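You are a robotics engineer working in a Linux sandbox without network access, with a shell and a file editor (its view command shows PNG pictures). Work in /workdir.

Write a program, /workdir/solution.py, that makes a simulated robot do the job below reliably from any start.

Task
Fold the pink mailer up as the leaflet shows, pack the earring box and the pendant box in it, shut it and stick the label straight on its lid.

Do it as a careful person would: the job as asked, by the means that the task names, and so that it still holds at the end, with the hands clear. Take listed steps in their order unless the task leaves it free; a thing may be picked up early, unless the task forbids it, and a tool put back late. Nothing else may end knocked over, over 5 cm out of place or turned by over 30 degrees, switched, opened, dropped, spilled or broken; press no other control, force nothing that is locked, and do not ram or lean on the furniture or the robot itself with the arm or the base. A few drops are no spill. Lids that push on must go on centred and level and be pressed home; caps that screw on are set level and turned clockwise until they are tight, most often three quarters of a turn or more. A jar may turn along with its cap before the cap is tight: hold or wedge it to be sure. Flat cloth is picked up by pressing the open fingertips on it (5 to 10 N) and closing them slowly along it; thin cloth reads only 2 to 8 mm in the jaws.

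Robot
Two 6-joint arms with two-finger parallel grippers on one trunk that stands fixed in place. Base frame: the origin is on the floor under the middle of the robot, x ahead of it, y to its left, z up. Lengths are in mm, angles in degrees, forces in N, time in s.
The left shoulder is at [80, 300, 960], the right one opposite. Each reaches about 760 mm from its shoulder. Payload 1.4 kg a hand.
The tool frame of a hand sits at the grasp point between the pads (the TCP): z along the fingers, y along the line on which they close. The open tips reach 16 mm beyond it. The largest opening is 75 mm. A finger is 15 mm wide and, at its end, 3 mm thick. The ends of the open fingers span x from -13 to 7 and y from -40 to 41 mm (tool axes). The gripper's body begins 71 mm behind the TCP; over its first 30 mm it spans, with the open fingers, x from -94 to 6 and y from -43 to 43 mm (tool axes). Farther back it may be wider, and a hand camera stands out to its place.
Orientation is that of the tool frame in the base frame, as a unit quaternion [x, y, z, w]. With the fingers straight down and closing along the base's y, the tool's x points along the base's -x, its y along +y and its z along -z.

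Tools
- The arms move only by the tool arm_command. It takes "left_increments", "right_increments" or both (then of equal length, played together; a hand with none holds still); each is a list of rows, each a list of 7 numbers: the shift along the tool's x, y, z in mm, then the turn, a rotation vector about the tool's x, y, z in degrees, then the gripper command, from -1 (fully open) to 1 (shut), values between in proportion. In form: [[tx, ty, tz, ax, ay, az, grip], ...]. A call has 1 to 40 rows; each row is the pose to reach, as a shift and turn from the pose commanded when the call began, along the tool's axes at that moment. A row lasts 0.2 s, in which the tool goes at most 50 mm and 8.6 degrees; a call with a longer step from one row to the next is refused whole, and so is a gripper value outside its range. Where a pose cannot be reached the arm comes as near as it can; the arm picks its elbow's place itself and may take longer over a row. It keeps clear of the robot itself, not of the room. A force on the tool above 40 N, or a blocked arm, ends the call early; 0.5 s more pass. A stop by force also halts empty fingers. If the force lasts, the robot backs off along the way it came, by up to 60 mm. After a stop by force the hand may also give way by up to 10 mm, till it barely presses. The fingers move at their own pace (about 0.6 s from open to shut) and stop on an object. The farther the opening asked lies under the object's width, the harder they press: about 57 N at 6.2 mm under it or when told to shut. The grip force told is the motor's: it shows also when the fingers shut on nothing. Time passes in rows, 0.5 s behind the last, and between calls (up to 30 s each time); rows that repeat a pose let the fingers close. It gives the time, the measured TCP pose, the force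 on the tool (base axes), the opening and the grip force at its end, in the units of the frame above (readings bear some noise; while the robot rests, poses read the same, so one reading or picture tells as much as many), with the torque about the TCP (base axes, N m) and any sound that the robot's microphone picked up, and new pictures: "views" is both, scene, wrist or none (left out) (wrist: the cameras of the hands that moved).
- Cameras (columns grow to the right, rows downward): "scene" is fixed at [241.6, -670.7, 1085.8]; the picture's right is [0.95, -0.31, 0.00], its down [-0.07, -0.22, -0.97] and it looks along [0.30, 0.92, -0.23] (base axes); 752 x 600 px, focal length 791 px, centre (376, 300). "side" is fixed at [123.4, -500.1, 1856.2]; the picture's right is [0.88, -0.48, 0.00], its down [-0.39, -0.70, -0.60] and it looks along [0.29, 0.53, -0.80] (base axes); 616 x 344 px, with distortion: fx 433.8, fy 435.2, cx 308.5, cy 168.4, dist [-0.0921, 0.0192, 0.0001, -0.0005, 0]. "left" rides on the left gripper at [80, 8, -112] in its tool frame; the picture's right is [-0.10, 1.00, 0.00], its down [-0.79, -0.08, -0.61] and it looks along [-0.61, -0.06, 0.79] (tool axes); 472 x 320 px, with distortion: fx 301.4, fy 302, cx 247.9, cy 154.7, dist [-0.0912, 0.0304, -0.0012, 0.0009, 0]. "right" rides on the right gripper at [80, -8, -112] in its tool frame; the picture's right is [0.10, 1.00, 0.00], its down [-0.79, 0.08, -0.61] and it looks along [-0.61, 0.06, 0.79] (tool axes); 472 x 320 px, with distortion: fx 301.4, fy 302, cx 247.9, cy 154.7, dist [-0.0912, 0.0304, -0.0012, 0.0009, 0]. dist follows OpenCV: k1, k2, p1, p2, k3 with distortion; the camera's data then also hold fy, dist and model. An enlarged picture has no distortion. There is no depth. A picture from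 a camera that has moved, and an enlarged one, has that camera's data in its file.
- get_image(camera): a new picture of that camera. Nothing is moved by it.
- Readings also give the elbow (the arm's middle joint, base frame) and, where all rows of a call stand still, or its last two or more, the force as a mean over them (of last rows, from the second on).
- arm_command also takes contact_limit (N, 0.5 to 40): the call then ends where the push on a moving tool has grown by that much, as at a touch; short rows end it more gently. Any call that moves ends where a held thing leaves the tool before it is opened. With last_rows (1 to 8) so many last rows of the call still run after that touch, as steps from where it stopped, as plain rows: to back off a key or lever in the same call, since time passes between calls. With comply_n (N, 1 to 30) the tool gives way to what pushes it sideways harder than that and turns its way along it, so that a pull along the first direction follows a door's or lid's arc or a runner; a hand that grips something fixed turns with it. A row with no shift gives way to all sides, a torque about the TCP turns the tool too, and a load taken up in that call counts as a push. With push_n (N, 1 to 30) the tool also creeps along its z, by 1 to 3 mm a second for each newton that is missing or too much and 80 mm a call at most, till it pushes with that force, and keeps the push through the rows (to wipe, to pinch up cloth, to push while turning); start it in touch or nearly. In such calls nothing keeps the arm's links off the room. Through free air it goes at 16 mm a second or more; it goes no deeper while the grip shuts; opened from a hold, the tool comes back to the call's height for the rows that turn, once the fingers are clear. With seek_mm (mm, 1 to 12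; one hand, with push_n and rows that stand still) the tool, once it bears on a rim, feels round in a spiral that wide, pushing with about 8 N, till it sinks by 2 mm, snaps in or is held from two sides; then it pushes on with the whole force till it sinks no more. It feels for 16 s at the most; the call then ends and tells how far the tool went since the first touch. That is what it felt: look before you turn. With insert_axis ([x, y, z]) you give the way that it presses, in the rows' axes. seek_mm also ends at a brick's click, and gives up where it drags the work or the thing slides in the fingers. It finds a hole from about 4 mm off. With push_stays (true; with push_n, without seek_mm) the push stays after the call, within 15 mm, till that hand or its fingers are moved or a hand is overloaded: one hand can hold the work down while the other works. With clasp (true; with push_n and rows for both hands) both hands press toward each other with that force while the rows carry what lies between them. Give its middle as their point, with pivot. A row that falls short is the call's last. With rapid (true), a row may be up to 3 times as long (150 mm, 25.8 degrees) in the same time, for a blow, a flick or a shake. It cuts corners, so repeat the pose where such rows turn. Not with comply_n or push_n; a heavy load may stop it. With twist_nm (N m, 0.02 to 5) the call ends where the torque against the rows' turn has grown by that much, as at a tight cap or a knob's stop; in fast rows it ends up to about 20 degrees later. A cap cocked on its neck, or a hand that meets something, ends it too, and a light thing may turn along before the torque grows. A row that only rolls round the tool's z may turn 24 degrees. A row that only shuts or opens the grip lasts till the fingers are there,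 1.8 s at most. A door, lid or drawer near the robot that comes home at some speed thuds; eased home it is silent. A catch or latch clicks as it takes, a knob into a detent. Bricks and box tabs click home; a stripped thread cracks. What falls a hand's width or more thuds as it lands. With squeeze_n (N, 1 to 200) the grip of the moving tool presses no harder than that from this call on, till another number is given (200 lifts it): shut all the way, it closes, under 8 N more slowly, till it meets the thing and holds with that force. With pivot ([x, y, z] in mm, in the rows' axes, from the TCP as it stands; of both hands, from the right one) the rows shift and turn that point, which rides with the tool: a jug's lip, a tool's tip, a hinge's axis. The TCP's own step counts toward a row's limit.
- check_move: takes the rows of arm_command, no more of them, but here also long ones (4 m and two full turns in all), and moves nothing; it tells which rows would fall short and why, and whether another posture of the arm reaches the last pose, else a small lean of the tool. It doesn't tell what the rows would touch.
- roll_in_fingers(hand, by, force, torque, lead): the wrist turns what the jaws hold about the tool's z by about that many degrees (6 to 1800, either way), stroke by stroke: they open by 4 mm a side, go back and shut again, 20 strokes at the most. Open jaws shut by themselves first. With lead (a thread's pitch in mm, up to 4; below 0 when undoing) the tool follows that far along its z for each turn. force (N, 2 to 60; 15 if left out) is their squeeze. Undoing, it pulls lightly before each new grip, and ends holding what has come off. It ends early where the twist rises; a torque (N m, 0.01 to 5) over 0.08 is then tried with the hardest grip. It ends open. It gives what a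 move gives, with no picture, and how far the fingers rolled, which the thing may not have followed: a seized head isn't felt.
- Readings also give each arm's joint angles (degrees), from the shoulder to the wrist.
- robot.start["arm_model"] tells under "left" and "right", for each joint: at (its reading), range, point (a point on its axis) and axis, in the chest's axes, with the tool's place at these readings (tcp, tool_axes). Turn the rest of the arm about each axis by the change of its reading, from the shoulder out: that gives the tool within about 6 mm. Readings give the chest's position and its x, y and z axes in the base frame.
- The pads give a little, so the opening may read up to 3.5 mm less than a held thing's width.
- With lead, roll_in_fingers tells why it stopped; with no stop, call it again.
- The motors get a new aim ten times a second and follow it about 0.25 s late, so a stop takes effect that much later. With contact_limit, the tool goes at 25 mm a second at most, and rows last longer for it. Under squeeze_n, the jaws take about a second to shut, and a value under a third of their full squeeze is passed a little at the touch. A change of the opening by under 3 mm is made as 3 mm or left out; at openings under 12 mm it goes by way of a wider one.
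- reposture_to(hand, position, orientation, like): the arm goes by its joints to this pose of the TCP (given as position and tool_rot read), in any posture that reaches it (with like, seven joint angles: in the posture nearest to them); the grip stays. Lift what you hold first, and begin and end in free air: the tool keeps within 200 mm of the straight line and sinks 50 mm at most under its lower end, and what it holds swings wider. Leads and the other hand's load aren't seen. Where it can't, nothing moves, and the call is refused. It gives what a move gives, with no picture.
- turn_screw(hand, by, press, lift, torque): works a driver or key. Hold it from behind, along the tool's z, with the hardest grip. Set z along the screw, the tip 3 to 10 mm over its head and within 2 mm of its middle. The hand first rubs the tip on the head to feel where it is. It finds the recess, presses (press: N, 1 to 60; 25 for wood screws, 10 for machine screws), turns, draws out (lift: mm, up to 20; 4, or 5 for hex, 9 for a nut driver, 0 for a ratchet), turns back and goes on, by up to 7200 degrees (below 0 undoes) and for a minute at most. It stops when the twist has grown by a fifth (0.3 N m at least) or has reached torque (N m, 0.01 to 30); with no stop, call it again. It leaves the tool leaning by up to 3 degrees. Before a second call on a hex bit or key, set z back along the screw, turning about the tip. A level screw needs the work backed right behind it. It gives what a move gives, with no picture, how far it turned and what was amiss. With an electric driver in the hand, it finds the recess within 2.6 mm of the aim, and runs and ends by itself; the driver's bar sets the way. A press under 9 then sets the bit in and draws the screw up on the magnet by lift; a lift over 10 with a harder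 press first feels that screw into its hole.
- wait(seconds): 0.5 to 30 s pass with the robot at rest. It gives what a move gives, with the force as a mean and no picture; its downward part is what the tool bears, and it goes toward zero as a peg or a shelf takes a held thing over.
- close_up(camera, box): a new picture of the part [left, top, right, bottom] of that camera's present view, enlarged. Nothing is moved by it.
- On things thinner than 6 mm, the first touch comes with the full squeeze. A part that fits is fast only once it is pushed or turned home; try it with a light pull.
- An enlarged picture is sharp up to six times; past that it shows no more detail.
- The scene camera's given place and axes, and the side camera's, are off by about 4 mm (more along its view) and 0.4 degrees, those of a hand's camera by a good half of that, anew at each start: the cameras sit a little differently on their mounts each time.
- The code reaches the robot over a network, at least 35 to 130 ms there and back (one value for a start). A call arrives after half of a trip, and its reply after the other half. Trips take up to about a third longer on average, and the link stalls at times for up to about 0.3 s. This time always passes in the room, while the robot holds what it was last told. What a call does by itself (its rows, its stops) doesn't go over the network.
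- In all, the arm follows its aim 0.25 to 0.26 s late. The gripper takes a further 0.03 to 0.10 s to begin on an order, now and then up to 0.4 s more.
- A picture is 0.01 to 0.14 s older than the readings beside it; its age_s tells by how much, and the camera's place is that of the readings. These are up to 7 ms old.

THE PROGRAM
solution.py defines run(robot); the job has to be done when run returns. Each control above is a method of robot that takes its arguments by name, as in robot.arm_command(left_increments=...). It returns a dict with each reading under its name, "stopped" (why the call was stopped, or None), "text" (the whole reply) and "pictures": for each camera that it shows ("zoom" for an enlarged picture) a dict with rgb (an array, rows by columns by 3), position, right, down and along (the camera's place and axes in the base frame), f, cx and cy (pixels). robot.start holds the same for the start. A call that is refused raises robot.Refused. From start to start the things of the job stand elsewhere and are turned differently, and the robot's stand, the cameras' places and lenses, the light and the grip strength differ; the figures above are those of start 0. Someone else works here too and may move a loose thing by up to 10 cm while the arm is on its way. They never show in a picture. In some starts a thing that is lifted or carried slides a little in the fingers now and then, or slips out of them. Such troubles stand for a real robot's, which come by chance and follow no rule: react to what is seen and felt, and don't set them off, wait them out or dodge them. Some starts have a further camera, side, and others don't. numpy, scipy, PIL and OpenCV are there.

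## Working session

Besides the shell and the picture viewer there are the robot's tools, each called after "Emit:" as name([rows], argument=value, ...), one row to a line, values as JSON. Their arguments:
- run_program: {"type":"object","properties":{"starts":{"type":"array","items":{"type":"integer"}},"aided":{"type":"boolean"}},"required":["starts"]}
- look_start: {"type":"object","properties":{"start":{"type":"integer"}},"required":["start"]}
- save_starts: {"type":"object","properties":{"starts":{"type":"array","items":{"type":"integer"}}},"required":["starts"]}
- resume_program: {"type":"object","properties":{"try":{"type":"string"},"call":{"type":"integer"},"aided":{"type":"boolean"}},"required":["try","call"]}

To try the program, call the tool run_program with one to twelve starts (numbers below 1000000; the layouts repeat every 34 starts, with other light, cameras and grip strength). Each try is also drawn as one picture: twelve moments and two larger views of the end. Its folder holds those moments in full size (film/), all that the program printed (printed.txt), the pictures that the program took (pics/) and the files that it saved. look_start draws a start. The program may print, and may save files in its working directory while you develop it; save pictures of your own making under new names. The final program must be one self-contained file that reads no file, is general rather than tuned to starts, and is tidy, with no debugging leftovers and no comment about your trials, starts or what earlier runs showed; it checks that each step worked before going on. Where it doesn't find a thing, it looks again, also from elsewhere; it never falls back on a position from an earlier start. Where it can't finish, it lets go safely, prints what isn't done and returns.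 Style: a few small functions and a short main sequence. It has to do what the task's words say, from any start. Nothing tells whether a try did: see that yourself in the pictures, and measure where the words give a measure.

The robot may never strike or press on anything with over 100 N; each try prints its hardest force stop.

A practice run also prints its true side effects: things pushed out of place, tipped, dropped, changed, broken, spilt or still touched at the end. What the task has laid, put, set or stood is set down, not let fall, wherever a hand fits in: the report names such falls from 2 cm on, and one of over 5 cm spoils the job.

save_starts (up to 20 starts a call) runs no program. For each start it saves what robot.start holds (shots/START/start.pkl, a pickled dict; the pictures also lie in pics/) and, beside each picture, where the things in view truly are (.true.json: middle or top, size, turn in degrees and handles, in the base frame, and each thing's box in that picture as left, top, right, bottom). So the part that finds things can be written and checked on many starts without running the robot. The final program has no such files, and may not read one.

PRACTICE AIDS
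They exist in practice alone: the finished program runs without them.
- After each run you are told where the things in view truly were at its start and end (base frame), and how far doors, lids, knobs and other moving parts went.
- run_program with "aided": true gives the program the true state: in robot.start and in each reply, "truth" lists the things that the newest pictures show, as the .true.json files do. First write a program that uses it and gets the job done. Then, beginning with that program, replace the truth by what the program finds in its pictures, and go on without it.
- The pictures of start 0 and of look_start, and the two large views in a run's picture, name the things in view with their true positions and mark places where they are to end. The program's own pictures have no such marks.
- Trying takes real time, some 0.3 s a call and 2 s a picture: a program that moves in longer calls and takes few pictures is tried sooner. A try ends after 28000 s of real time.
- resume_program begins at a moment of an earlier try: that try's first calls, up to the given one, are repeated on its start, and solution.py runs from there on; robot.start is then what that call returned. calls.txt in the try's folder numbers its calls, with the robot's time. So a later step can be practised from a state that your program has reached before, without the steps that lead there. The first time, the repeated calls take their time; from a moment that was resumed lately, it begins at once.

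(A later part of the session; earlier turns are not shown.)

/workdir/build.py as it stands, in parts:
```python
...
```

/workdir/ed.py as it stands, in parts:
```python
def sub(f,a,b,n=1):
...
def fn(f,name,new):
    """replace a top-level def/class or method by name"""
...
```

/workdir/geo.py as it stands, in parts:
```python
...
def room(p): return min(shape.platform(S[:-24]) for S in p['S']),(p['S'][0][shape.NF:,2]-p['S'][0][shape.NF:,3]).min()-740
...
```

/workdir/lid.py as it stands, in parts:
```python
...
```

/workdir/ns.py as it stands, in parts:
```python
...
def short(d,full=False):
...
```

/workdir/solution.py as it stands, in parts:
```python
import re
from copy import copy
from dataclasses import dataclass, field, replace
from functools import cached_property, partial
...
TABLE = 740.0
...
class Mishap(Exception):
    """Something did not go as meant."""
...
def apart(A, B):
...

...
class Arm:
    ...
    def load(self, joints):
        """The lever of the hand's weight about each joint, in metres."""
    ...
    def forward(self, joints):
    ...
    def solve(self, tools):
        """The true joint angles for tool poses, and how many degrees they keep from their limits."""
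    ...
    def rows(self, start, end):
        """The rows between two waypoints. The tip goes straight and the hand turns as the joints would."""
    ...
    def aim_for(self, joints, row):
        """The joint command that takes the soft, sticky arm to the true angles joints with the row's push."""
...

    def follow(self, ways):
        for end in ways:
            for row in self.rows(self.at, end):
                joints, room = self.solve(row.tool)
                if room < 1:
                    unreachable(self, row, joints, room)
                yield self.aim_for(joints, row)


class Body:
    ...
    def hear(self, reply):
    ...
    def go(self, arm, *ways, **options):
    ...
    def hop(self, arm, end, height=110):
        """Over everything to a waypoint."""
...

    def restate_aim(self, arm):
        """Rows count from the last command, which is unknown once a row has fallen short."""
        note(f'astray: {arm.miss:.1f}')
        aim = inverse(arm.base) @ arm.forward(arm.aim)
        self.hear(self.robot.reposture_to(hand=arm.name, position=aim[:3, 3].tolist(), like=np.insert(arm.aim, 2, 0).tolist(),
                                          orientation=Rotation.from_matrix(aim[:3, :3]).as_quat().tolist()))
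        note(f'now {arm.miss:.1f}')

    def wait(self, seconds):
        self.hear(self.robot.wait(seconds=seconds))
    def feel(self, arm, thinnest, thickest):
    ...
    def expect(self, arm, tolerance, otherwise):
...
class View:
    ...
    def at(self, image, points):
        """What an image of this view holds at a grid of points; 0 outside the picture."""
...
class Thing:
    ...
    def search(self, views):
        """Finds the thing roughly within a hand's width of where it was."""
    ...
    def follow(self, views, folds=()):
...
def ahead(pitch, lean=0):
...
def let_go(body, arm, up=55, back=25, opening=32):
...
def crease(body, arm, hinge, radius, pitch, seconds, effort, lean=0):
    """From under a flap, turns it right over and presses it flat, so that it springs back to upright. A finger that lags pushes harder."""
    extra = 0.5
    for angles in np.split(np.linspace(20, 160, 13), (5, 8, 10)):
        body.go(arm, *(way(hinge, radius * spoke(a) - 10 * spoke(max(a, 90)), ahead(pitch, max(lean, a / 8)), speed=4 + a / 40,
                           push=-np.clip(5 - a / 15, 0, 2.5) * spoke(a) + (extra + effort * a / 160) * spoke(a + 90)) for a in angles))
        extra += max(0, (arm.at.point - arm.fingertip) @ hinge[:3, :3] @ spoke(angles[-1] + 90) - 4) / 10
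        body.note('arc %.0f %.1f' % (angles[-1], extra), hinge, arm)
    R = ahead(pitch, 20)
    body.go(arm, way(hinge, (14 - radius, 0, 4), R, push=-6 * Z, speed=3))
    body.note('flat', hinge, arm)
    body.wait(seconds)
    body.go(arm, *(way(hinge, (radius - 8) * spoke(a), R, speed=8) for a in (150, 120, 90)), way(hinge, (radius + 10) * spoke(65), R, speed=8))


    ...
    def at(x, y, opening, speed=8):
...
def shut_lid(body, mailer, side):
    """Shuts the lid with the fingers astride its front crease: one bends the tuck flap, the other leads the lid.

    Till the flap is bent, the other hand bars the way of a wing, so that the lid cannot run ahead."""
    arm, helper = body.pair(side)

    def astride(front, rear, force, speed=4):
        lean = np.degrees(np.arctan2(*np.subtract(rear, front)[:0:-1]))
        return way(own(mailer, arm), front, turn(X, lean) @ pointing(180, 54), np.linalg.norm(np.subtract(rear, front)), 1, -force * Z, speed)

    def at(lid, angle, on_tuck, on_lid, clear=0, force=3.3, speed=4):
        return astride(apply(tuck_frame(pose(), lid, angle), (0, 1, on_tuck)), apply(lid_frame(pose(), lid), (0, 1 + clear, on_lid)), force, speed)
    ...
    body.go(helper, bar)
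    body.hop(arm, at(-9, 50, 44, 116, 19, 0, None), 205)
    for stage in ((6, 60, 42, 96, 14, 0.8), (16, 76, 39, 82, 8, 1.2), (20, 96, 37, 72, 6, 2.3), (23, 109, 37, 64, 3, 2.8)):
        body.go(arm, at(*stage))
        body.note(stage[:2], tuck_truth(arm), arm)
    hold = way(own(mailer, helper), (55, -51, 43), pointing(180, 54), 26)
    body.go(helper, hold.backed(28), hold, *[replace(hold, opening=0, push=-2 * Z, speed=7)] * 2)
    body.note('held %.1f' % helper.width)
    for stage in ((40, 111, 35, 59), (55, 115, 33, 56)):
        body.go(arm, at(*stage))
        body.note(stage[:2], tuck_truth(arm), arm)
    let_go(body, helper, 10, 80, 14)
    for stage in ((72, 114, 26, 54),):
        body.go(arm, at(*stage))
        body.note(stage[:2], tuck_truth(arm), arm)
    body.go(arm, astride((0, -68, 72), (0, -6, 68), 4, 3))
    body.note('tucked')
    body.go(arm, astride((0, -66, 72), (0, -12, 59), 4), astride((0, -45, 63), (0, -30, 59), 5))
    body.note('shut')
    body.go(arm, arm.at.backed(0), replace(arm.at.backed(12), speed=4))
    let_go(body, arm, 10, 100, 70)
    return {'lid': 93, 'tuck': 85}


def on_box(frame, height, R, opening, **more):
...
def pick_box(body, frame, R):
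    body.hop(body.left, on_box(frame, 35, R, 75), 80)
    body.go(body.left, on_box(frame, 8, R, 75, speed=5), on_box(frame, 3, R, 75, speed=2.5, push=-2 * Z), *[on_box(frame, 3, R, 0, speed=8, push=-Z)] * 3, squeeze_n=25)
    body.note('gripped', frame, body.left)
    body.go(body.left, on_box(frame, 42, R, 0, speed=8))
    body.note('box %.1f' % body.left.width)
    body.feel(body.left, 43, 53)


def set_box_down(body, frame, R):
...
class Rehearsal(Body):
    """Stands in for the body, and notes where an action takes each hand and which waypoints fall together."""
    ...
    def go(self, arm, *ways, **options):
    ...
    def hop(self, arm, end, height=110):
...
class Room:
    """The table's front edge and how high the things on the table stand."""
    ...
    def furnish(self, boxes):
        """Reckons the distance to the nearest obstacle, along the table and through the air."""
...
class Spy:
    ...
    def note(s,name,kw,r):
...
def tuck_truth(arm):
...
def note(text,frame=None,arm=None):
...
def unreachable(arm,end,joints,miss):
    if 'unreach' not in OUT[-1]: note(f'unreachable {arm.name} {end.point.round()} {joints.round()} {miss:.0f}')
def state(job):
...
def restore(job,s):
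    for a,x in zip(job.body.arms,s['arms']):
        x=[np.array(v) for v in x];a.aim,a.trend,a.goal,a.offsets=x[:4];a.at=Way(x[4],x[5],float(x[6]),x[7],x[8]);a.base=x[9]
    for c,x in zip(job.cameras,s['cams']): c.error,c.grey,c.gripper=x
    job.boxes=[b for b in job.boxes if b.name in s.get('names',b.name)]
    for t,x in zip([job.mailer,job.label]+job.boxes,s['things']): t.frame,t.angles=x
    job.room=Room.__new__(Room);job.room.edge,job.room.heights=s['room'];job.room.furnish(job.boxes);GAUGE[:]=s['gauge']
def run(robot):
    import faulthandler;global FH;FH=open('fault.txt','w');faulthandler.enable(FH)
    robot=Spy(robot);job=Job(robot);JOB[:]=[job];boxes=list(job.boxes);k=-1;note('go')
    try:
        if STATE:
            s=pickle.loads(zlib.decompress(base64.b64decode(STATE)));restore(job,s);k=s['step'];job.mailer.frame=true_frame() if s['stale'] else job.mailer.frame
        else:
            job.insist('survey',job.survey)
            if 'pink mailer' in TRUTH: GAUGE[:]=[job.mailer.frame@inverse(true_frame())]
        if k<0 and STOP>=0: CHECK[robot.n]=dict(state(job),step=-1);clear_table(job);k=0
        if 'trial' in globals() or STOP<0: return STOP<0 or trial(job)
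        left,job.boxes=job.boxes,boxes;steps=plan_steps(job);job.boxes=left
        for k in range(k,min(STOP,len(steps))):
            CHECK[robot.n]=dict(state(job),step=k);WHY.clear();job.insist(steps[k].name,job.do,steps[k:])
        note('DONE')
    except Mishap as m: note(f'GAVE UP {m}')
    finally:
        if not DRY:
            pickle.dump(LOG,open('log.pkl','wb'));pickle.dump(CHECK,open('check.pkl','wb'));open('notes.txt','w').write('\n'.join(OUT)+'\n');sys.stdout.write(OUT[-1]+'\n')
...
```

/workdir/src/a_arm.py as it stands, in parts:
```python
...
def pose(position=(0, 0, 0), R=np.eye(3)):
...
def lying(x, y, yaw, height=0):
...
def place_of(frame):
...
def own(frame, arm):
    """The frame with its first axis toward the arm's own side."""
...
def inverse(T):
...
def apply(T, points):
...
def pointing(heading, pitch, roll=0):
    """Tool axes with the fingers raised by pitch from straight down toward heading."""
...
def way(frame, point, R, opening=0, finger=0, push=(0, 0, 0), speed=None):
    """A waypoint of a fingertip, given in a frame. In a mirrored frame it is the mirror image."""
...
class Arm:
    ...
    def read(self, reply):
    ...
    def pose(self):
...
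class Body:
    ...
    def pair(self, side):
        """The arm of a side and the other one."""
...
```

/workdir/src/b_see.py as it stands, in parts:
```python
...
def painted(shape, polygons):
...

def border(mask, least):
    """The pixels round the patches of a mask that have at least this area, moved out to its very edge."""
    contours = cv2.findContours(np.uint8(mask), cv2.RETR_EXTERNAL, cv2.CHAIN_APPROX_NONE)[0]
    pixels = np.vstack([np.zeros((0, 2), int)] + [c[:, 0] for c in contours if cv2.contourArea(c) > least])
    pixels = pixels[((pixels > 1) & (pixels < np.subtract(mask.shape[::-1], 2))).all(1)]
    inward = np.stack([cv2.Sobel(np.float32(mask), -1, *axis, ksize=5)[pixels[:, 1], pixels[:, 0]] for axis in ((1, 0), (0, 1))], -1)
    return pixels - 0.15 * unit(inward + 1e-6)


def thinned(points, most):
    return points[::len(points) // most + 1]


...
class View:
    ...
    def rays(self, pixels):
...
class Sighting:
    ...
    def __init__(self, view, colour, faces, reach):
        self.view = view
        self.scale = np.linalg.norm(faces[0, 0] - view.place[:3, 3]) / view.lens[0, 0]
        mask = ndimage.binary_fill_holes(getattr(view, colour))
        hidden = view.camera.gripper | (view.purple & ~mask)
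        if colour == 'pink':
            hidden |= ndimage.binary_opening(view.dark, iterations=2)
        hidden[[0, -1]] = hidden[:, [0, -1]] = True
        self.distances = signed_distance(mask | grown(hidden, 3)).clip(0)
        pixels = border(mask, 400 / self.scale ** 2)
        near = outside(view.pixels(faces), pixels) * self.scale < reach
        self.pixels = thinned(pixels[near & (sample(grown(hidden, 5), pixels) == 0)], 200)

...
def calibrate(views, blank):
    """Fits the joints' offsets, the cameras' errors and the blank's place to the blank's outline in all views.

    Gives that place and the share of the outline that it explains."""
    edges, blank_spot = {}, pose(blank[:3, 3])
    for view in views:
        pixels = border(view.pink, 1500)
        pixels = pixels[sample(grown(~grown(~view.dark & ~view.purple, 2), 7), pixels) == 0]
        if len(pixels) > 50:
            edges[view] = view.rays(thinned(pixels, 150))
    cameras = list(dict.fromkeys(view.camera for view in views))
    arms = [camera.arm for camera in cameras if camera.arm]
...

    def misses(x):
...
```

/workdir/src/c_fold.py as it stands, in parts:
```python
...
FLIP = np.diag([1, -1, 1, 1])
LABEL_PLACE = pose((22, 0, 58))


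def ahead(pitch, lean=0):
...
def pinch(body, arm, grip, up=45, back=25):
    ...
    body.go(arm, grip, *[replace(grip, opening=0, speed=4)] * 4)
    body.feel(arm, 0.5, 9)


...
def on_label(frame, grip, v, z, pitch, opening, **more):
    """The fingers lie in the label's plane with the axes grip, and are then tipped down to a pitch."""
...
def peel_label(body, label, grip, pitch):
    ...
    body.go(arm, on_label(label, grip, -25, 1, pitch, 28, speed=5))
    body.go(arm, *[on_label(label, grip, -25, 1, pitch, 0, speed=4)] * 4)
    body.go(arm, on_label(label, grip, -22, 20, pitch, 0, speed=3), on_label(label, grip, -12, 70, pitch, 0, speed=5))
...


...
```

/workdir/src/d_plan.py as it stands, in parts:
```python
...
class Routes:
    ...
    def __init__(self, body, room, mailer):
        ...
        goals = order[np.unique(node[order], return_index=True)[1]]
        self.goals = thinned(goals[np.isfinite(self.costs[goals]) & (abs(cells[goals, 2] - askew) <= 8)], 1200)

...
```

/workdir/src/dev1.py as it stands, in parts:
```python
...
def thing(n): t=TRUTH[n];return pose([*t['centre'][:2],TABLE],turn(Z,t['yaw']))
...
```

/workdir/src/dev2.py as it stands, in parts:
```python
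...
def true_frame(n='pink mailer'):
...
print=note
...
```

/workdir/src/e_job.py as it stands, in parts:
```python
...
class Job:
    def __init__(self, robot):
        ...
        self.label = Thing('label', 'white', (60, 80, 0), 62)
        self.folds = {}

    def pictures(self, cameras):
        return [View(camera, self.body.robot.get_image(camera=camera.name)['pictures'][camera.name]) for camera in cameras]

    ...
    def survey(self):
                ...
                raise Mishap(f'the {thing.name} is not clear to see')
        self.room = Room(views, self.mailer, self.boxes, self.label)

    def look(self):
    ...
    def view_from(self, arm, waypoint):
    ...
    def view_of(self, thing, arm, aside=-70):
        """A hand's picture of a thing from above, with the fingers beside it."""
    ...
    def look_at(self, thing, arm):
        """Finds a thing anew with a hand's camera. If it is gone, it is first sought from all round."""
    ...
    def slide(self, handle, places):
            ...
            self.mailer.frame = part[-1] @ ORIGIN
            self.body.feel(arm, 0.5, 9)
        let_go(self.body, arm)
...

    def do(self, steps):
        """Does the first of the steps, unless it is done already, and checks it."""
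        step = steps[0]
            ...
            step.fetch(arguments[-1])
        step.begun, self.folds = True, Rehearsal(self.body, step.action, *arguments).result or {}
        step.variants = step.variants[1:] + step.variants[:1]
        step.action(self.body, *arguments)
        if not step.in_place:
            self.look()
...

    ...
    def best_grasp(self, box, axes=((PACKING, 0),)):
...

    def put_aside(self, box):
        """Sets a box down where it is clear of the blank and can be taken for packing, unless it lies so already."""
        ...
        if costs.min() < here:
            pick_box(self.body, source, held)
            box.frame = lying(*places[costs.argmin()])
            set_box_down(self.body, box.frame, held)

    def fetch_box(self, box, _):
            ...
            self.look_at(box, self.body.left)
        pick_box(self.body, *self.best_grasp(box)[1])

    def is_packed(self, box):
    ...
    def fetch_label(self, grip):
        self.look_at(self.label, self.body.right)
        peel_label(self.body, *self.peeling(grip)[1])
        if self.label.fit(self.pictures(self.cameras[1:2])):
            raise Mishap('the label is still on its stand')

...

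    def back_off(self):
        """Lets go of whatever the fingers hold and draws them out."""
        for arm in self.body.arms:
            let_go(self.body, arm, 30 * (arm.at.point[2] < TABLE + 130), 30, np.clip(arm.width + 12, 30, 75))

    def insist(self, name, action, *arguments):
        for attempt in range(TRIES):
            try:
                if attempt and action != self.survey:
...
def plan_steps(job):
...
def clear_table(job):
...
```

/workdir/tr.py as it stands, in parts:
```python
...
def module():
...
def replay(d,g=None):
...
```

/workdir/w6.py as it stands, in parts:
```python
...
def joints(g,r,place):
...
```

View /workdir/v/a.png

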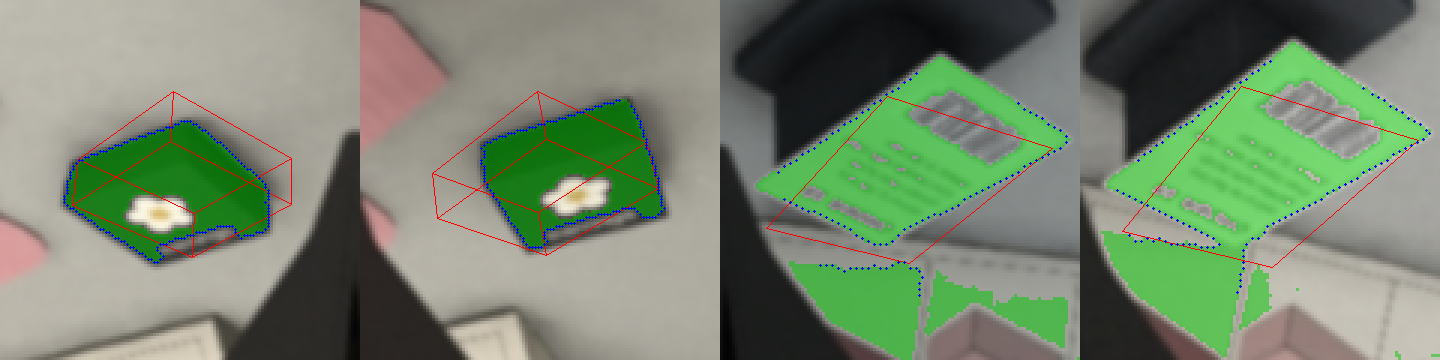

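```bash
cd /workdir && python - <<'EOF'
from ed import *
fn('b_see','thinned','''def thinned(points, most):
    return points[np.linspace(0, len(points) - 1, min(most, len(points)), dtype=int)]
''')
sub('b_see','''def border(mask, least):''','''def patches(mask):
    return [contour[:, 0] for contour in cv2.findContours(np.uint8(mask), cv2.RETR_EXTERNAL, cv2.CHAIN_APPROX_NONE)[0]]


def filled(mask):
    """The mask without holes, and without the notches that print leaves in a convex patch."""
    return ndimage.binary_fill_holes(mask) | painted(mask.shape, [
        patch for patch in patches(mask) if cv2.contourArea(patch) > 0.85 * cv2.contourArea(cv2.convexHull(patch))])


def border(mask, least):''')
sub('b_see','''    contours = cv2.findContours(np.uint8(mask), cv2.RETR_EXTERNAL, cv2.CHAIN_APPROX_NONE)[0]
    pixels = np.vstack([np.zeros((0, 2), int)] + [c[:, 0] for c in contours if cv2.contourArea(c) > least])
''','''    pixels = np.vstack([np.zeros((0, 2), int)] + [patch for patch in patches(mask) if cv2.contourArea(patch) > least])
''')
sub('b_see',"mask = ndimage.binary_fill_holes(getattr(view, colour))","mask = ndimage.binary_fill_holes(view.pink) if colour == 'pink' else filled(getattr(view, colour))")
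sub('b_see',"view.rays(thinned(pixels, 150))","view.rays(thinned(pixels, 130))")
sub('c_fold',"*[on_label(label, grip, -25, 1, pitch, 0, speed=4)] * 4)","*[on_label(label, grip, -25, 1, pitch, 0, speed=20)] * 5)")
sub('d_plan',"<= 8)], 1200)","<= 8)], 1000)")
EOF
python w9.py 099_start28:57:ear 099_start28:87:ear 099_start22:354:lab 099_start32:376:lab  099_start22:384:lab 099_start32:406:lab 099_start32:391:lab 099_start22:395:lab| grep -v "^0 err"; cat dry2.py
```

```text
0 fit earr 158 0  M395,-97,-83
099_start28:57:ear True [  2.6   1.9 -91.3]
0 fit earr 162 0  
099_start28:87:ear True [  1.8   2.4 -90.8]
0 fit labe 200 26  F89 B91 Lid91 Tk88 lFE89 lBE90 lO90 lT88 lI92 lW89 rFE90 rBE90 rO90 rT90 rI90 rW91 M404,17,-98
099_start22:354:lab True [ 0.4 -0.9  0.2]
0 fit labe 200 24  M388,5,-96
099_start32:376:lab True [-0.3  0.2  0.5]
0 fit labe 200 34  M404,17,-98
0 fit labe 200 83  
099_start22:384:lab False [-7.5 91.5 -1. ]
0 fit labe 200 47  M388,5,-96
0 fit labe 200 67  
099_start32:406:lab False [  9.   11.2 -14.6]
0 fit labe 200 27  
099_start32:391:lab True [ 0.4 -0.4  0.4]
0 fit labe 200 20  M404,17,-98
099_start22:395:lab True [ 0.3 -0.5  0.4]
"""python dry2.py RUN_startN ... : survey from the run's pictures, then the whole job with an ideal world"""
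import sys,pickle,time,traceback,types,numpy as np,cv2,build,shape
def dry(d,quiet=False,hook=None):
    mod=types.ModuleType('sol');sys.modules['sol']=mod;G=mod.__dict__;exec(compile(build.source(),'solution.py','exec'),G);G['DRY']=True;g=mod
    L=pickle.load(open(f'runs/{d}/log.pkl','rb'));[L[0].pop(k,0) for k in('truth','call','kw','n','state')]
    class Fake:
        start=L[0];Refused=RuntimeError
        def __getattr__(s,n): return lambda **k:dict(L[0])
    it=iter(L[1:]);old=d.startswith('071')
    def tour(job,frame=None,stops=g.WIDE_VIEWS):
        V=[];n=2*(12 if old and frame is not None else len(stops))+1
        while len(V)<n:
            l=next(it)
            for a,st in zip(job.body.arms,l['state']):
                a.aim=np.array(st[0])
                if 'left_joint angles' in l: a.read(l)
            V+=[g.View(c,l['pictures'][c.name]) for c in job.cameras if c.name in l.get('pictures',{})]
        return V
    W={};aim_for=g.Arm.aim_for
    def hooked(a,q,row):
        r=aim_for(a,q,row);job=g.JOB[0];a.S=[shape.spheres(a,q,row.opening)];b=a.base;a.base=np.eye(4);a.S.append(shape.spheres(a,r[:6],row.opening));a.base=b
        f=sys._getframe();names=[]
        while f:
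            if f.f_code.co_filename=='solution.py' and f.f_code.co_name not in('run','go','follow','insist','do'): names.insert(0,f.f_code.co_name)
            f=f.f_back
        o=job.body.pair(a.side)[1];S=a.S[0];body=S[shape.NF:]
        key=(job.mailer.frame.tobytes(),str(job.mailer.angles))
        if W.get('key')!=key: W['key']=key;P=g.rim_points(job.mailer.faces,10);W['P']=P[P[:,2]>750]
        v=[shape.gap(a.S[i][shape.NF::2],o.S[i][::2]) if hasattr(o,'S') else 999 for i in(0,1)]+[(g.look_up(job.room.air,S[:-24,:3])-S[:-24,3]).min(),(body[:,2]-body[:,3]).min()-740,min((q-a.offsets-a.low).min(),(a.high-q+a.offsets).min())]
        B=S if names[-1]=='hop' else body
        v.append(shape.gap(B,np.c_[W['P'],0*W['P'][:,0]]) if len(W['P']) and not {'raise_back_wall','shut_lid','stick_label'}&set(names) and names[-1]!='slide' and names[0]!='look' else 999)
        k=a.name[0]+':'+'/'.join(names);W[k]=np.minimum(W.get(k,999),v);return r
    def send(b,aims,**k):
        for a in aims: a.aim=aims[a][-1][:6];a.joints=a.goal-a.offsets;a.width=a.at.opening
    def follow(t,views,folds=()): t.angles.update(folds);return True
    if not quiet: g.Arm.aim_for=hooked
    g.Job.tour=tour;g.Job.pictures=lambda *a:[];g.Body.send=send;fit=g.Thing.fit;g.Thing.fit=lambda t,v,*a:bool(v) and fit(t,v,*a);g.Body.restate_aim=g.Body.hear=g.Body.feel=g.Body.expect=lambda *a:0;g.Thing.follow=follow;g.Job.is_shut=lambda j:True
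    def packed(j,b): j.view_from(j.body.left,g.way(j.mailer.frame,(0,-35,100),g.ahead(25)));j.body.park(j.body.left,j.mailer.frame);j.boxes.remove(b);j.room.furnish(j.boxes);return True
    g.Job.is_packed=packed;g.Job.is_labelled=lambda j:j.view_of(g.replace(j.label,frame=j.mailer.frame@g.LABEL_PLACE,height=58),j.body.right) or True
    note=g.note;g.note=lambda t,*a:t.startswith(('fit','spot','calib')) or ' 0.0' in t[-22:] and not t.startswith(('room','aside')) or note(t,*a)
    if hook: hook(g)
    t=time.time();g.run(Fake());print(d,'edge',g.JOB[0].room.edge,'%.0fs'%(time.time()-t))
    for k,v in W.items():
        bad=':' in k and [f'{n} {x:.0f}' for n,x,m in zip(('arms','armsCmd','obst','table','joint','card'),v,(18,12,5,12,1,6)) if x<m]
        if bad: print('TIGHT',k,*bad)
    return g
if __name__=='__main__':
    for d in sys.argv[1:]:
        if d!='-q': dry(d,'-q' in sys.argv)
```

View /workdir/v/a.png

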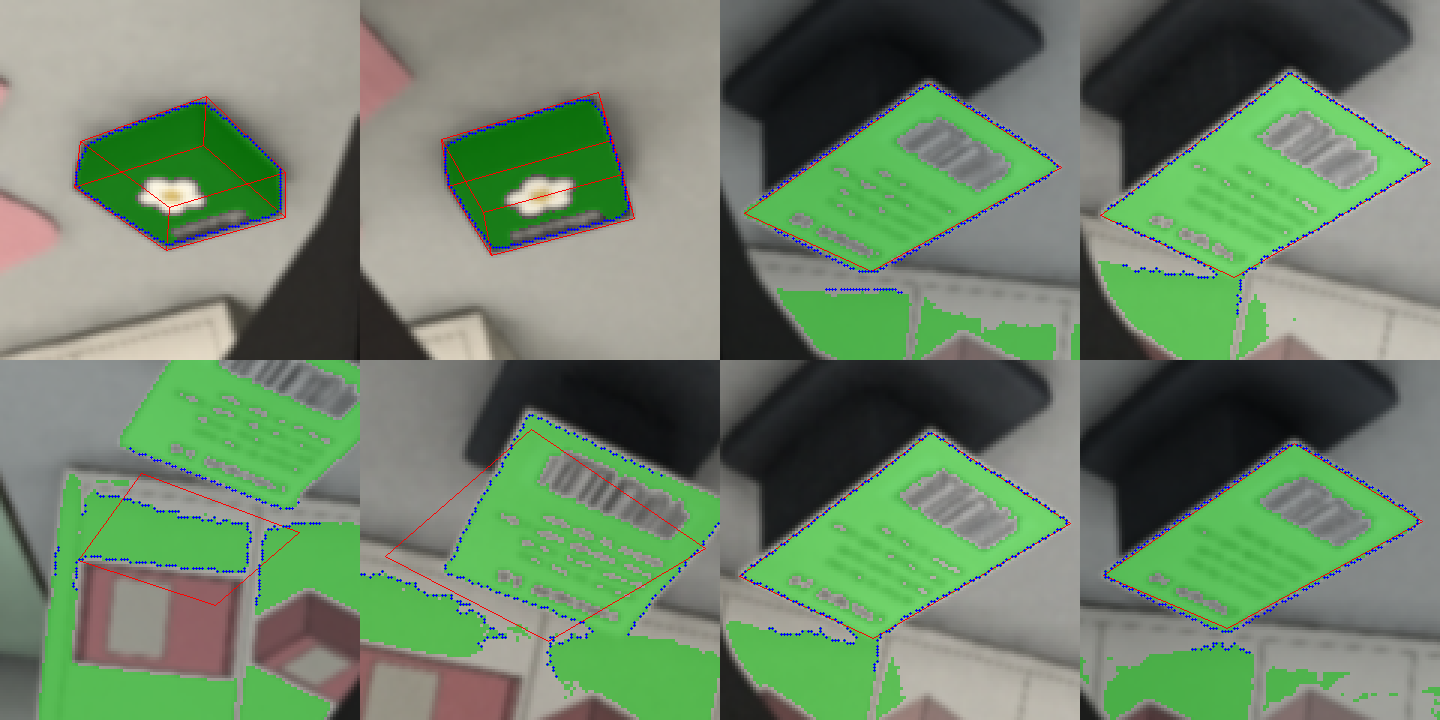

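```bash
cd /workdir && python - <<'EOF'
from ed import *
fn('e_job','view_of','''    def view_of(self, thing, arm, aside=-70):
        """A hand's picture of a thing from above, with the fingers beside it."""
        x, y = thing.frame[:2, 3] - arm.points[0, :2]
        reach = np.clip(np.hypot(x, y) - 45, 230, 480)
        height = 80 + thing.height + 0.7 * max(0, np.hypot(x, y) - 515)
        frame = lying(*arm.points[0, :2], np.degrees(np.arctan2(y, x)))
        return self.view_from(arm, way(frame, (reach, aside * arm.side, height), pointing(0, (reach - 230) / 11)))
''')
EOF
cat > pry.py <<'EOF'
import sys,tr,re,numpy as np,glob
g=tr.module()
for d in [x[5:] for a in sys.argv[1:] for x in sorted(glob.glob(f'runs/{a}*'))]:
    try: T=open(f'runs/{d}/notes.txt').read()
    except OSError: continue
    E=re.findall(r'\d+ crease a back ear \S+ (\[.*?\]).*\n(?:.*unreach.*\n)?(\d+) edge (\[.*?\]).*\n\d+ pried (\[.*?\])',T);N={int(e[1]):e for e in E}
    if not N: continue
    for g,job,l in tr.replay(d,g):
        if l['n']+1 in N: M0=g.true_frame()
        if l['n'] in N:
            e=N[l['n']];v=eval(e[0]);a=job.body.pair(v[0])[0];nm=('left','right')[v[0]*v[2]>0]+' back ear'
            H=g.own(g.true_frame(),a)@np.diag([v[2],1,1,1])@g.pose((78.4,70,0));F=np.linalg.inv(H);t=g.TRUTH[nm]
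            s=f"{d[:3]} {d[9:]:2} {v[:4]} true{g.apply(F,a.fingertip).round(1)} f{(F[:3,:3]@l[a.name+'_wrist_force']).round(0)} ear{t['now']:.1f} z{t['centre'][2]:.0f} mv{g.place_of(g.inverse(M0)@g.true_frame()).round()} q{a.joints.round()}"
        if l['n']-1 in N: print('OK ' if g.TRUTH[nm]['now']>25 else 'BAD',re.sub(r'\s+',' ',s.replace('. ',' ').replace('.]',']')),'%.0f'%g.TRUTH[nm]['now'],g.place_of(g.inverse(M0)@g.true_frame()).round())
        if l['n']>max(N)+1: break
EOF
python pry.py 089 092 099
```

```text
OK  089 0 [-1, 32, 1, 1] true[45.3 1.4 -0.4] f[8 4 2] ear-0.0 z741 mv[0 0 0] q[ 17 56 78 12 89 -25] 37 [0. 0. 0.]
OK  089 11 [-1, 22, 1, 1] true[46.2 -2.8 1.4] f[9 3 0] ear0.7 z741 mv[0 0 0] q[ 12 29 127 1 100 -13] 45 [-0.  1.  0.]
BAD 089 2 [1, 22, 1, 1] true[46.4 -2 -0.6] f[ 8 -5 3] ear-0.0 z741 mv[0 0 0] q[ 29 49 88 22 105 6] 15 [0. 0. 0.]
OK  089 20 [1, 22, 1, 1] true[47 -0.4 0.5] f[ 9 -4 4] ear-0.0 z741 mv[0 0 0] q[ 14 48 90 29 109 29] 45 [0. 0. 0.]
OK  089 24 [-1, 22, -1, -1] true[45.5 -2.6 1.2] f[ 7 -3 2] ear0.0 z741 mv[ 0 0 -0] q[ 29 49 87 11 93 -26] 35 [ 1.  1. -0.]
OK  089 29 [-1, 22, 1, 1] true[46.1 1.5 1.4] f[ 9 -5 4] ear-0.0 z741 mv[ 0 0 -0] q[ 8 54 79 31 107 11] 43 [ 0.  0. -1.]
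OK  089 4 [-1, 22, 1, 1] true[45.5 0.1 -0.3] f[ 6 -0 3] ear0.0 z741 mv[0 0 0] q[ 23 54 77 20 101 -4] 41 [0. 0. 0.]
BAD 089 5 [-1, 22, 1, 1] true[46 -1.4 -0.9] f[ 8 -3 3] ear-0.0 z741 mv[0 0 0] q[ 8 35 115 13 108 18] 15 [-1.  1.  0.]
OK  089 7 [-1, 22, -1, -1] true[47.4 -0.4 0.2] f[ 7 -3 1] ear0.0 z741 mv[0 0 0] q[ 32 55 76 23 92 -23] 37 [0. 0. 0.]
BAD 089 8 [-1, 42, -1, 1] true[48.4 -2 -1.4] f[ 7 -3 3] ear-0.0 z741 mv[-7 -0 0] q[ 27 45 103 4 58 -29] 3 [-8.  0.  0.]
OK  089 8 [-1, 42, -1, 1] true[48.6 -2.9 -1.7] f[ 9 -4 6] ear2.6 z742 mv[-2 -0 0] q[ 27 46 102 6 57 -30] 49 [-4.  2.  1.]
OK  092 10 [1, 22, -1, -1] true[47 0.1 1.2] f[ 9 -2 0] ear0.0 z741 mv[0 0 0] q[ 17 48 90 15 87 -38] 40 [0. 0. 0.]
OK  092 12 [-1, 22, -1, -1] true[46 0.5 -0.2] f[ 7 -2 0] ear0.0 z741 mv[ 0 0 -0] q[ 26 54 79 21 94 -20] 41 [ 0.  0. -0.]
OK  092 14 [1, 42, 1, 1] true[45.2 0.8 0.4] f[ 8 5 -0] ear-0.0 z741 mv[0 0 0] q[ 22 58 80 -3 87 -21] 43 [0. 0. 0.]
BAD 092 15 [-1, 22, 1, 1] true[45.6 -0 0.2] f[8 5 0] ear0.0 z741 mv[-1 -0 0] q[ 7 53 82 24 97 -11] 15 [-1. -0.  0.]
OK  092 16 [-1, 22, 1, 1] true[46.7 -1.5 1.1] f[10 -4 5] ear-0.0 z741 mv[ 0 0 -0] q[ 41 46 94 32 113 35] 39 [-0.  1. -0.]
OK  092 17 [1, 22, 1, 1] true[47.2 -3.7 1.7] f[11 -5 5] ear-0.0 z741 mv[ 0 0 -0] q[ 27 51 83 39 115 46] 40 [1. 4. 2.]
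OK  092 18 [-1, 22, 1, 1] true[46.1 -0.4 0.3] f[ 7 -6 4] ear-0.0 z741 mv[ 0 0 -0] q[ 13 55 77 29 106 3] 40 [-0.  1. -0.]
OK  092 19 [1, 22, 1, 1] true[46.3 -1.6 1.3] f[7 2 2] ear0.0 z741 mv[0 0 0] q[ 19 38 110 7 96 -6] 37 [0. 0. 0.]
OK  092 21 [1, 22, 1, 1] true[45.7 -2.4 0.2] f[ 7 -5 4] ear-0.0 z741 mv[ 0 0 -0] q[ 38 48 90 20 106 7] 40 [ 0.  0. -0.]
BAD 092 22 [-1, 22, 1, 1] true[47.6 -0.7 -1.4] f[ 5 -2 5] ear0.0 z741 mv[0 0 0] q[ 24 63 61 34 103 -7] 8 [-0.  1.  0.]
OK  092 22 [-1, 22, 1, 1] true[47.8 -1.1 -1 ] f[ 5 -0 5] ear8.2 z744 mv[0 0 0] q[ 24 63 61 33 102 -8] 53 [-0.  1.  0.]
OK  092 23 [1, 22, 1, 1] true[47.5 -2 1.4] f[ 8 -3 6] ear-0.0 z741 mv[0 0 0] q[ 34 34 118 11 108 16] 39 [0. 0. 0.]
OK  092 9 [1, 22, 1, 1] true[46.6 -3.6 0.4] f[ 7 -4 6] ear-0.0 z741 mv[0 0 0] q[ 31 53 80 29 106 15] 41 [0. 0. 1.]
OK  099 12 [-1, 22, -1, -1] true[45.9 0.5 0.4] f[ 9 -5 0] ear-0.0 z741 mv[ 0 0 -0] q[ 26 54 79 21 94 -20] 42 [ 1.  1. -0.]
BAD 099 14 [1, 42, 1, 1] true[45.5 -0.5 -0.1] f[7 4 0] ear0.0 z741 mv[0 0 0] q[ 22 58 80 -3 87 -21] -0 [1. 1. 0.]
OK  099 14 [1, 42, 1, 1] true[44.8 1.6 0.2] f[8 6 1] ear-0.0 z741 mv[0 0 0] q[ 22 58 80 -3 87 -21] 40 [1. 1. 1.]
OK  099 18 [-1, 22, 1, 1] true[46.9 -1.6 -0.4] f[ 7 -5 4] ear-0.0 z741 mv[ 0 0 -0] q[ 13 55 77 30 106 4] 41 [ 0.  0. -0.]
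BAD 099 22 [-1, 22, 1, 1] true[47.4 0.4 -0.8] f[ 5 -4 5] ear0.0 z741 mv[0 0 0] q[ 24 63 61 34 103 -7] 8 [0. 0. 0.]
OK  099 22 [-1, 22, 1, 1] true[48.4 -1.3 -1.2] f[ 6 -4 5] ear8.3 z744 mv[0 0 0] q[ 24 63 61 34 103 -7] 52 [-0.  1.  0.]
OK  099 25 [-1, 22, 1, 1] true[45.2 -2.8 -1.3] f[ 7 -5 4] ear-0.0 z741 mv[-1 -0 -0] q[ 16 59 70 30 100 3] 40 [-1.  1. -0.]
OK  099 26 [1, 22, 1, 1] true[46.5 -1.8 -0.6] f[ 7 -3 4] ear-0.0 z741 mv[ 0 0 -0] q[ 18 61 66 31 104 -2] 40 [ 0.  0. -0.]
OK  099 27 [-1, 22, 1, 1] true[46.9 -0.9 0.7] f[ 8 -3 5] ear-0.0 z741 mv[ 0 0 -0] q[ 11 34 117 22 112 43] 39 [-1.  1. -1.]
OK  099 30 [-1, 22, -1, -1] true[47.4 0.9 1.1] f[7 8 6] ear-0.0 z741 mv[0 0 0] q[ 30 59 69 33 101 -2] 38 [0. 0. 0.]
OK  099 31 [-1, 22, 1, 1] true[47.3 0.2 0.5] f[9 3 1] ear-0.0 z741 mv[ 0 0 -0] q[ 7 42 103 11 89 -35] 39 [ 0.  0. -0.]
BAD 099 32 [1, 22, 1, 1] true[45.8 -4.8 -1 ] f[ 7 -4 4] ear-0.0 z741 mv[0 0 0] q[ 29 61 63 33 105 12] -0 [0. 1. 1.]
BAD 099 32 [-1, 22, 1, 1] true[46.3 -1.9 0.8] f[10 -4 5] ear0.0 z741 mv[0 0 0] q[ 23 54 79 40 110 33] 2 [ 0.  1. -1.]
OK  099 32 [-1, 22, 1, 1] true[46.9 -2.5 0.9] f[11 -4 5] ear2.4 z742 mv[0 0 0] q[ 23 54 79 39 110 32] 42 [ 1.  2. -2.]
OK  099 33 [1, 22, 1, 1] true[46 -1.4 1.1] f[ 8 -4 6] ear-0.0 z741 mv[0 0 0] q[ 32 44 98 24 110 20] 37 [0. 0. 0.]
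```

```bash
cd /workdir && grep -n "0.7 \* max" src/e_job.py && python lid.py 099 && python roll.py 099 && grep -h -B0 -A5 "under" runs/099_start{12,14,22,31}/notes.txt | grep " F[0-9]" | cut -c1-70
```

```text
81:        height = 80 + thing.height + 0.7 * max(0, np.hypot(x, y) - 515)
099 12 l f -1  -2 r -1  -2 m-1 L17 T113 | f  2  -0 r  2   0 m-0 L34 T118 | f 10   8 r 10  10 m-0 L36 T127 | f -1   2 r -1   3 m-5 L63 T127 | f  4  -6 r  4  -5 m-4 L84 T 95
099 14 r f  2  -1 r  3  -0 m-1 L15 T115 | f  4  -2 r  4  -1 m-0 L33 T120 | f 11   8 r 11  11 m-0 L35 T128 | f -1   1 r -2   2 m-3 L65 T126 | f -0  -8 r -0  -8 m-2 L88 T 92
099 18 l f  0  -2 r  0  -1 m-33 L17 T114 | f  3   0 r  3   2 m-33 L31 T120 | f 11   7 r 11   9 m-34 L34 T130 | f -1  -1 r -1  -0 m-34 L68 T122 | f  1  -7 r  1  -6 m-34 L86 T 94
099 22 r f  1  -0 r  1  -0 m-2 L15 T116 | f  6   2 r  6   3 m-1 L28 T121 | f 11   9 r 10  11 m-2 L35 T129 | f -1   2 r -2   2 m-4 L65 T127 | f  8  -5 r  8  -4 m-2 L84 T 95
099 25 r f  0  -2 r  0  -2 m-0 L17 T115 | f  4  -1 r  4  -0 m-0 L34 T120 | f 14   6 r 13   9 m-0 L34 T131 | f  1   0 r  1   1 m-4 L64 T129 | f  6  -7 r  6  -4 m-4 L84 T 95
099 26 l f  2  -3 r  2  -2 m-0 L15 T118 | f  7   2 r  7   3 m-1 L28 T121 | f 12   8 r 11  10 m-1 L35 T129 | f  1   4 r  0   5 m-3 L62 T126 | f  3  -7 r  3  -6 m-2 L86 T 93
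099 27 l f  2  -2 r  2  -2 m-2 L16 T116 | f  5   1 r  5   3 m-1 L32 T118 | f 12   9 r 11  11 m-1 L35 T127 | f  0   1 r -0   2 m-5 L66 T123 | f  7  -7 r  7  -4 m-3 L84 T 95
099 30 r f  3  -2 r  3  -2 m-29 L16 T117 | f  7  -1 r  7   0 m-29 L32 T124 | f 12   8 r 11  10 m-29 L35 T129 | f  1   2 r  1   3 m-33 L63 T128 | f  5  -8 r  5  -6 m-32 L86 T 93
099 31 l f  2  -1 r  2  -1 m-4 L16 T116 | f  8   2 r  8   3 m-5 L27 T124 | f 10   7 r 10   9 m-5 L36 T129 | f  3   2 r  3   3 m-6 L65 T131 | f  2  -6 r  2  -6 m-6 L87 T 92
099 32 r f  1  -0 r  1  -0 m-47 L17 T112 | f  2   0 r  2   1 m-48 L35 T116 | f 13   8 r 12  11 m-48 L36 T129 | f  0   1 r  0   2 m-50 L64 T127 | f  7  -5 r  7  -3 m-49 L81 T 97
099 33 l f  1  -2 r  1  -1 m 0 L16 T113 | f  5   0 r  5   1 m-2 L29 T123 | f  9   8 r  9  10 m-2 L35 T128 | f -1   1 r -2   2 m-5 L64 T126 | f  4  -8 r  4  -7 m-4 L86 T 94
099 12  | l m 26-12 -5 (-41  -2 44) O89 T100 I 13 E 91  90 (-27  -2 18) O90 T101 I 51 E 91  90 | r m -3  0  1 (-41  -6 44) O88 T100 I 14 E 91  90 (-30  -3 18) O89 T100 I 51 E 90  90
099 14  | l m -6-10 -3 (-33   6 43) O89 T100 I 22 E 91  90 (-16   9 24) O89 T101 I 63 E 89  90 | r m -3 -1  0 (-43  -5 44) O88 T100 I 14 E 90  91 (-28  -3 17) O89 T100 I 52 E 90  90
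099 18  | l m -3 -2  2 (-40  -3 44) O89 T100 I 15 E 91  90 (-26  -1 18) O89 T100 I 53 E 90  90 | r m -3  0  0 (-42  -5 43) O90 T101 I 15 E 91  91 (-27  -4 17) O90 T101 I 53 E 90  90
099 22  | r m -8-35 -0 (-43 -12 43) O90 T102 I 12 E 91  91 (-31 -13 19) O90 T103 I 47 E 91  90 | l m -5 -2 -1 (-36  -3 44) O89 T100 I 15 E 91  90 (-24  -2 16) O89 T100 I 55 E 90  90
099 25  | r m 38-68-12 (-44   0 44) O90 T100 I 12 E 91  91 (-29   1 18) O90 T102 I 50 E 91  90 | l m -4  0  0 (-39  -4 43) O89 T100 I 15 E 90  90 (-28  -5 16) O89 T100 I 52 E 90  90
099 26  | l m -1  2  1 (-43  -5 44) O89 T100 I 12 E 90  91 (-29  -3 19) O90 T101 I 50 E 90  91 | r m -4 -2 -0 (-42  -3 44) O89 T101 I 12 E 91  91 (-29  -4 17) O89 T100 I 51 E 90  90
099 27  | l m -3 -3  1 (-43  -0 44) O90 T100 I 12 E 91  91 (-28   1 16) O90 T103 I 49 E 90  90 | r m -3 -0  0 (-43  -7 42) O90 T102 I 14 E 91  91 (-27  -5 16) O90 T103 I 50 E 90  90
099 30  | l m -2  0  1 (-41  -6 43) O86 T 86 I 33 E 91  91 (-28  -6 17) O89 T100 I 53 E 90  90 | r m -6 -2 -1 (-40  -3 44) O88 T100 I 13 E 90  90 (-27  -3 18) O89 T100 I 52 E 89  90
099 31  | l m -2  0  1 (-41  -3 44) O87 T 88 I 29 E 91  91 (-28  -2 19) O89 T100 I 51 E 90  90 | r m -3 -2  0 (-43  -3 46) O88 T100 I 13 E 91  91 (-27  -2 20) O89 T100 I 51 E 90  90
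099 32  | l m -2 -1  2 (-42  -1 45) O90 T100 I 13 E 90  90 (-29  -1 18) O90 T102 I 49 E 90  90 | r m -6 -1  0 (-38  -2 45) O88 T100 I 12 E 90  90 (-26  -4 18) O89 T100 I 52 E 90  90
099 33  | r m-34  5  2 (-44 -10 43) O90 T102 I 11 E 91  91 (-29 -10 18) O90 T103 I 48 E 90  90 | l m-92 32-14 (-41  -5 44) O89 T100 I 13 E 91  91 (-28  -4 19) O89 T101 I 50 E 90  90
116 under [52.1 -2.4  4.1] F6 rBE97 rO6 rW4 M424,-5,-89
117 arc 67 1.4 [32.6 -8.2 33.4] F37 M429,-2,-92
118 arc 102 1.4 [-12.4  -4.9  44.9] F95 rBE91 rO1 rW1
119 arc 125 1.4 [-29.2  -3.5  37.6] F120
120 arc 160 1.6 [-43.9  -1.5  22.6] F148 lFE-15 rFE-15
121 flat [-47.3  -0.2  11.8] F163 lFE-72 rFE-72
122 under [50.4 -1.9  2.7] F6 rFE3 rBE97 rO6 rW4 M401,-0,-92
123 arc 67 1.4 [32.6 -7.7 33.6] F38 M406,2,-95
124 arc 102 1.4 [-12.9  -4.7  46. ] F96 rBE92 rO1 rW1
125 arc 125 1.4 [-29.2  -4.7  36.6] F120
126 arc 160 1.5 [-44.   -3.4  21.7] F149 lFE-20 rFE-20
127 flat [-48.7  -3.8  12.1] F163 lFE-72 rFE-72
100 under [50.7 -0.4  3.9] F8 B3 lBE97 lO6 lW3 M462,39,-113
101 arc 67 0.8 [27.7 -7.4 36.2] F44 M465,34,-109
102 arc 102 0.8 [-10.6  -7.7  42.6] F91 lBE91 lO0
103 arc 125 0.8 [-29.1  -5.7  35. ] F120
104 arc 160 1.0 [-42.2  -4.7  21.8] F146 lFE-13 rFE-13
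105 flat [-45.2  -3.2  14.6] F157 lFE-50 rFE-50
114 under [51.3 -2.4  2.4] F6 lBE96 lO6 lW4 M400,91,-81
115 arc 67 1.9 [36.7 -8.6 29.4] F30 M405,89,-78
116 arc 102 1.9 [-13.6  -5.6  45.3] F97 lBE92 lO1 lW1
117 arc 125 1.9 [-29.5  -5.4  37. ] F120
118 arc 160 2.1 [-45.2  -3.5  22.6] F148 lFE-19 rFE-19
119 flat [-48.6  -1.5  13.1] F163 lFE-72 rFE-72
```

```bash
cd /workdir && python - <<'EOF'
from ed import *
sub('c_fold',"""    body.note('flat', hinge, arm)
""","""    body.note('flat', hinge, arm)
    body.expect(arm, 23, 'the flap did not go over')
""")
sub('c_fold',"""    for stage in ((40, 111, 35, 59), (55, 115, 33, 56)):""","""    for stage in ((38, 111, 35, 59), (49, 114, 33, 57)):""")
sub('c_fold',"""    for stage in ((72, 114, 26, 54),):
        body.go(arm, at(*stage))
        body.note(stage[:2], tuck_truth(arm), arm)
""","""    body.go(arm, at(58, 115, 32, 56), at(72, 114, 26, 54))
    body.note((72, 114), tuck_truth(arm), arm)
""")
sub('c_fold',"""    Till the flap is bent, the other hand bars the way of a wing, so that the lid cannot run ahead.""",
"""    The other hand first bars the way of a wing, so that the lid cannot run ahead of the flap, and then keeps the mailer from sliding.""")
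sub('c_fold',"""    body.note('gripped', frame, body.left)
""","""    body.note('gripped', frame, body.left)
    body.feel(body.left, 43, 53)
""")
sub('e_job',"""        step.begun, self.folds = True, Rehearsal(self.body, step.action, *arguments).result or {}
        step.variants = step.variants[1:] + step.variants[:1]
        step.action(self.body, *arguments)
""","""        folds = Rehearsal(self.body, step.action, *arguments).result or {}
        step.begun, step.variants = True, step.variants[1:] + step.variants[:1]
        self.folds = {crease: angle / 2 for crease, angle in folds.items()}
        step.action(self.body, *arguments)
        self.folds = folds
""")
sub('e_job','''"""Does the first of the steps, unless it is done already, and checks it."""''','''"""Does the first of the steps, unless it is done already, and checks it. A fold that breaks off counts as half done at most."""''')
sub('e_job',"""        self.room = Room(views, self.mailer, self.boxes, self.label)
""","""        self.room, self.stand = Room(views, self.mailer, self.boxes, self.label), self.label.frame
""")
sub('e_job',"""        self.look_at(self.label, self.body.right)
""","""        self.look_at(self.label, self.body.right)
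        if apart(self.stand, self.label.frame)[0] > 130:
            raise Mishap('the label is neither in its place nor on its stand')
""")
sub('e_job',"""            pick_box(self.body, source, held)
""","""            self.pick(source, held)
""")
sub('e_job',"""        pick_box(self.body, *self.best_grasp(box)[1])
""","""        self.pick(*self.best_grasp(box)[1])
""")
sub('e_job',"""    def put_aside(self, box):""","""    def pick(self, *grasp):
        self.grasp = grasp
        pick_box(self.body, *grasp)

    def put_aside(self, box):""")
sub('e_job',"""        self.folds = {}

    def pictures""","""        self.folds = {}
        self.room = self.stand = self.grasp = None

    def pictures""")
fn('e_job','back_off','''    def back_off(self):
        """Puts a box that is in hand back where it was, lets go of any card and draws the fingers out."""
        if self.grasp and self.body.left.width > self.body.left.at.opening + 40:
            self.body.hop(self.body.left, on_box(self.grasp[0], 85, self.grasp[1], 0), 100)
            set_box_down(self.body, *self.grasp)
        for arm in self.body.arms:
            let_go(self.body, arm, 30 * (arm.at.point[2] < TABLE + 130), 30, np.clip(arm.width + 12, 30, 75))
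''')
sub('a_arm',"from copy import copy\n","from contextlib import suppress\nfrom copy import copy\n")
fn('a_arm','restate_aim','''    def restate_aim(self, arm):
        """Rows count from the last command, which is unknown once a row has fallen short."""
        note(f'astray: {arm.miss:.1f}')
        aim = inverse(arm.base) @ arm.forward(arm.aim)
        with suppress(self.robot.Refused):
            self.hear(self.robot.reposture_to(hand=arm.name, position=aim[:3, 3].tolist(), like=np.insert(arm.aim, 2, 0).tolist(),
                                              orientation=Rotation.from_matrix(aim[:3, :3]).as_quat().tolist()))
        note(f'now {arm.miss:.1f}')
''')
fn('a_arm','follow','''    def follow(self, ways):
        for end in ways:
            for row in self.rows(self.at, end):
                unreachable(self, row, *self.solve(row.tool))
                yield self.aim_for(self.solve(row.tool)[0], row)
''')
sub('dev2',"    if 'unreach' not in OUT[-1]:","    if miss<1 and 'unreach' not in OUT[-1]:")
sub('dev2',"job.room.furnish(job.boxes);GAUGE","job.room.furnish(job.boxes);job.stand=job.label.frame;GAUGE")
open('src/e_job.py','a').write('''

def run(robot):
    job = Job(robot)
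    try:
        job.insist('find the mailer, the boxes and the label', job.survey)
        clear_table(job)
        steps = plan_steps(job)
        for k, step in enumerate(steps):
            job.insist(step.name, job.do, steps[k:])
        print('The mailer is folded, packed, shut and labelled.')
    except (Mishap, robot.Refused) as mishap:
        print(f'Not done: {mishap}, nor the steps after that.')
        with suppress(Mishap, robot.Refused):
            job.back_off()
''')
EOF
cat > final.py <<'EOF'
import re
HEAD='"""Folds the pink mailer, packs the earring box and the pendant box in it, shuts it and sticks the label on its lid."""\n'
TITLES=dict(b_see='Seeing',c_fold='Handling',d_plan='Planning',e_job='The job')
s=HEAD
for f in('a_arm','b_see','c_fold','d_plan','e_job'):
    t=''.join(l for l in open(f'src/{f}.py') if not re.match(r'\s*((body\.)?note\(|compare\(|WHY\.|unreachable\(|note = wait)',l)).strip('\n')+'\n'
    s+=(f'\n\n# ---- {TITLES[f]} ----\n\n' if f in TITLES else '')+t
assert not re.search(r'\b(note\(|WHY|truth|TRUTH|compare)',s)
compile(s,'s','exec');open('solution.py','w').write(s);print(len(s.split('\n')),'lines')
EOF
python final.py && python -m pyflakes solution.py; python - <<'EOF'
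import pickle,glob
for d in sorted(glob.glob('/workdir/runs/09[29]*')):
    N=[int(x.split()[0]) for x in open(d+'/notes.txt') if ' gripped' in x]
    print(d[-11:],[(l['left_width']) for l in pickle.load(open(d+'/log.pkl','rb')) if l['n'] in N],end='; ')
EOF
```

```text
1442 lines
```

```bash
cd /workdir && python - <<'EOF'
from ed import *
sub('c_fold',"body.feel(body.left, 43, 53)","body.feel(body.left, *BOX_WIDTHS)",3)
sub('c_fold',"LABEL_PLACE = pose((22, 0, 58))\n","LABEL_PLACE = pose((22, 0, 58))\nCARD_WIDTHS, BOX_WIDTHS = (0.5, 9), (43, 53)\n")
sub('c_fold',", 0.5, 9)",", *CARD_WIDTHS)",2)
sub('e_job',"self.body.feel(arm, 0.5, 9)","self.body.feel(arm, *CARD_WIDTHS)")
sub('e_job',"if self.grasp and self.body.left.width > self.body.left.at.opening + 40:","if self.grasp and self.body.left.at.opening == 0 and BOX_WIDTHS[0] <= self.body.left.width <= BOX_WIDTHS[1]:")
EOF
grep -h " held " runs/09[29]*/notes.txt | awk '{print $3}' | sort -n | uniq -c | head -5; python build.py x="TRIES=4"
```

```text
      4 in
      5 0.6
      2 0.7
      6 0.8
      7 0.9
```

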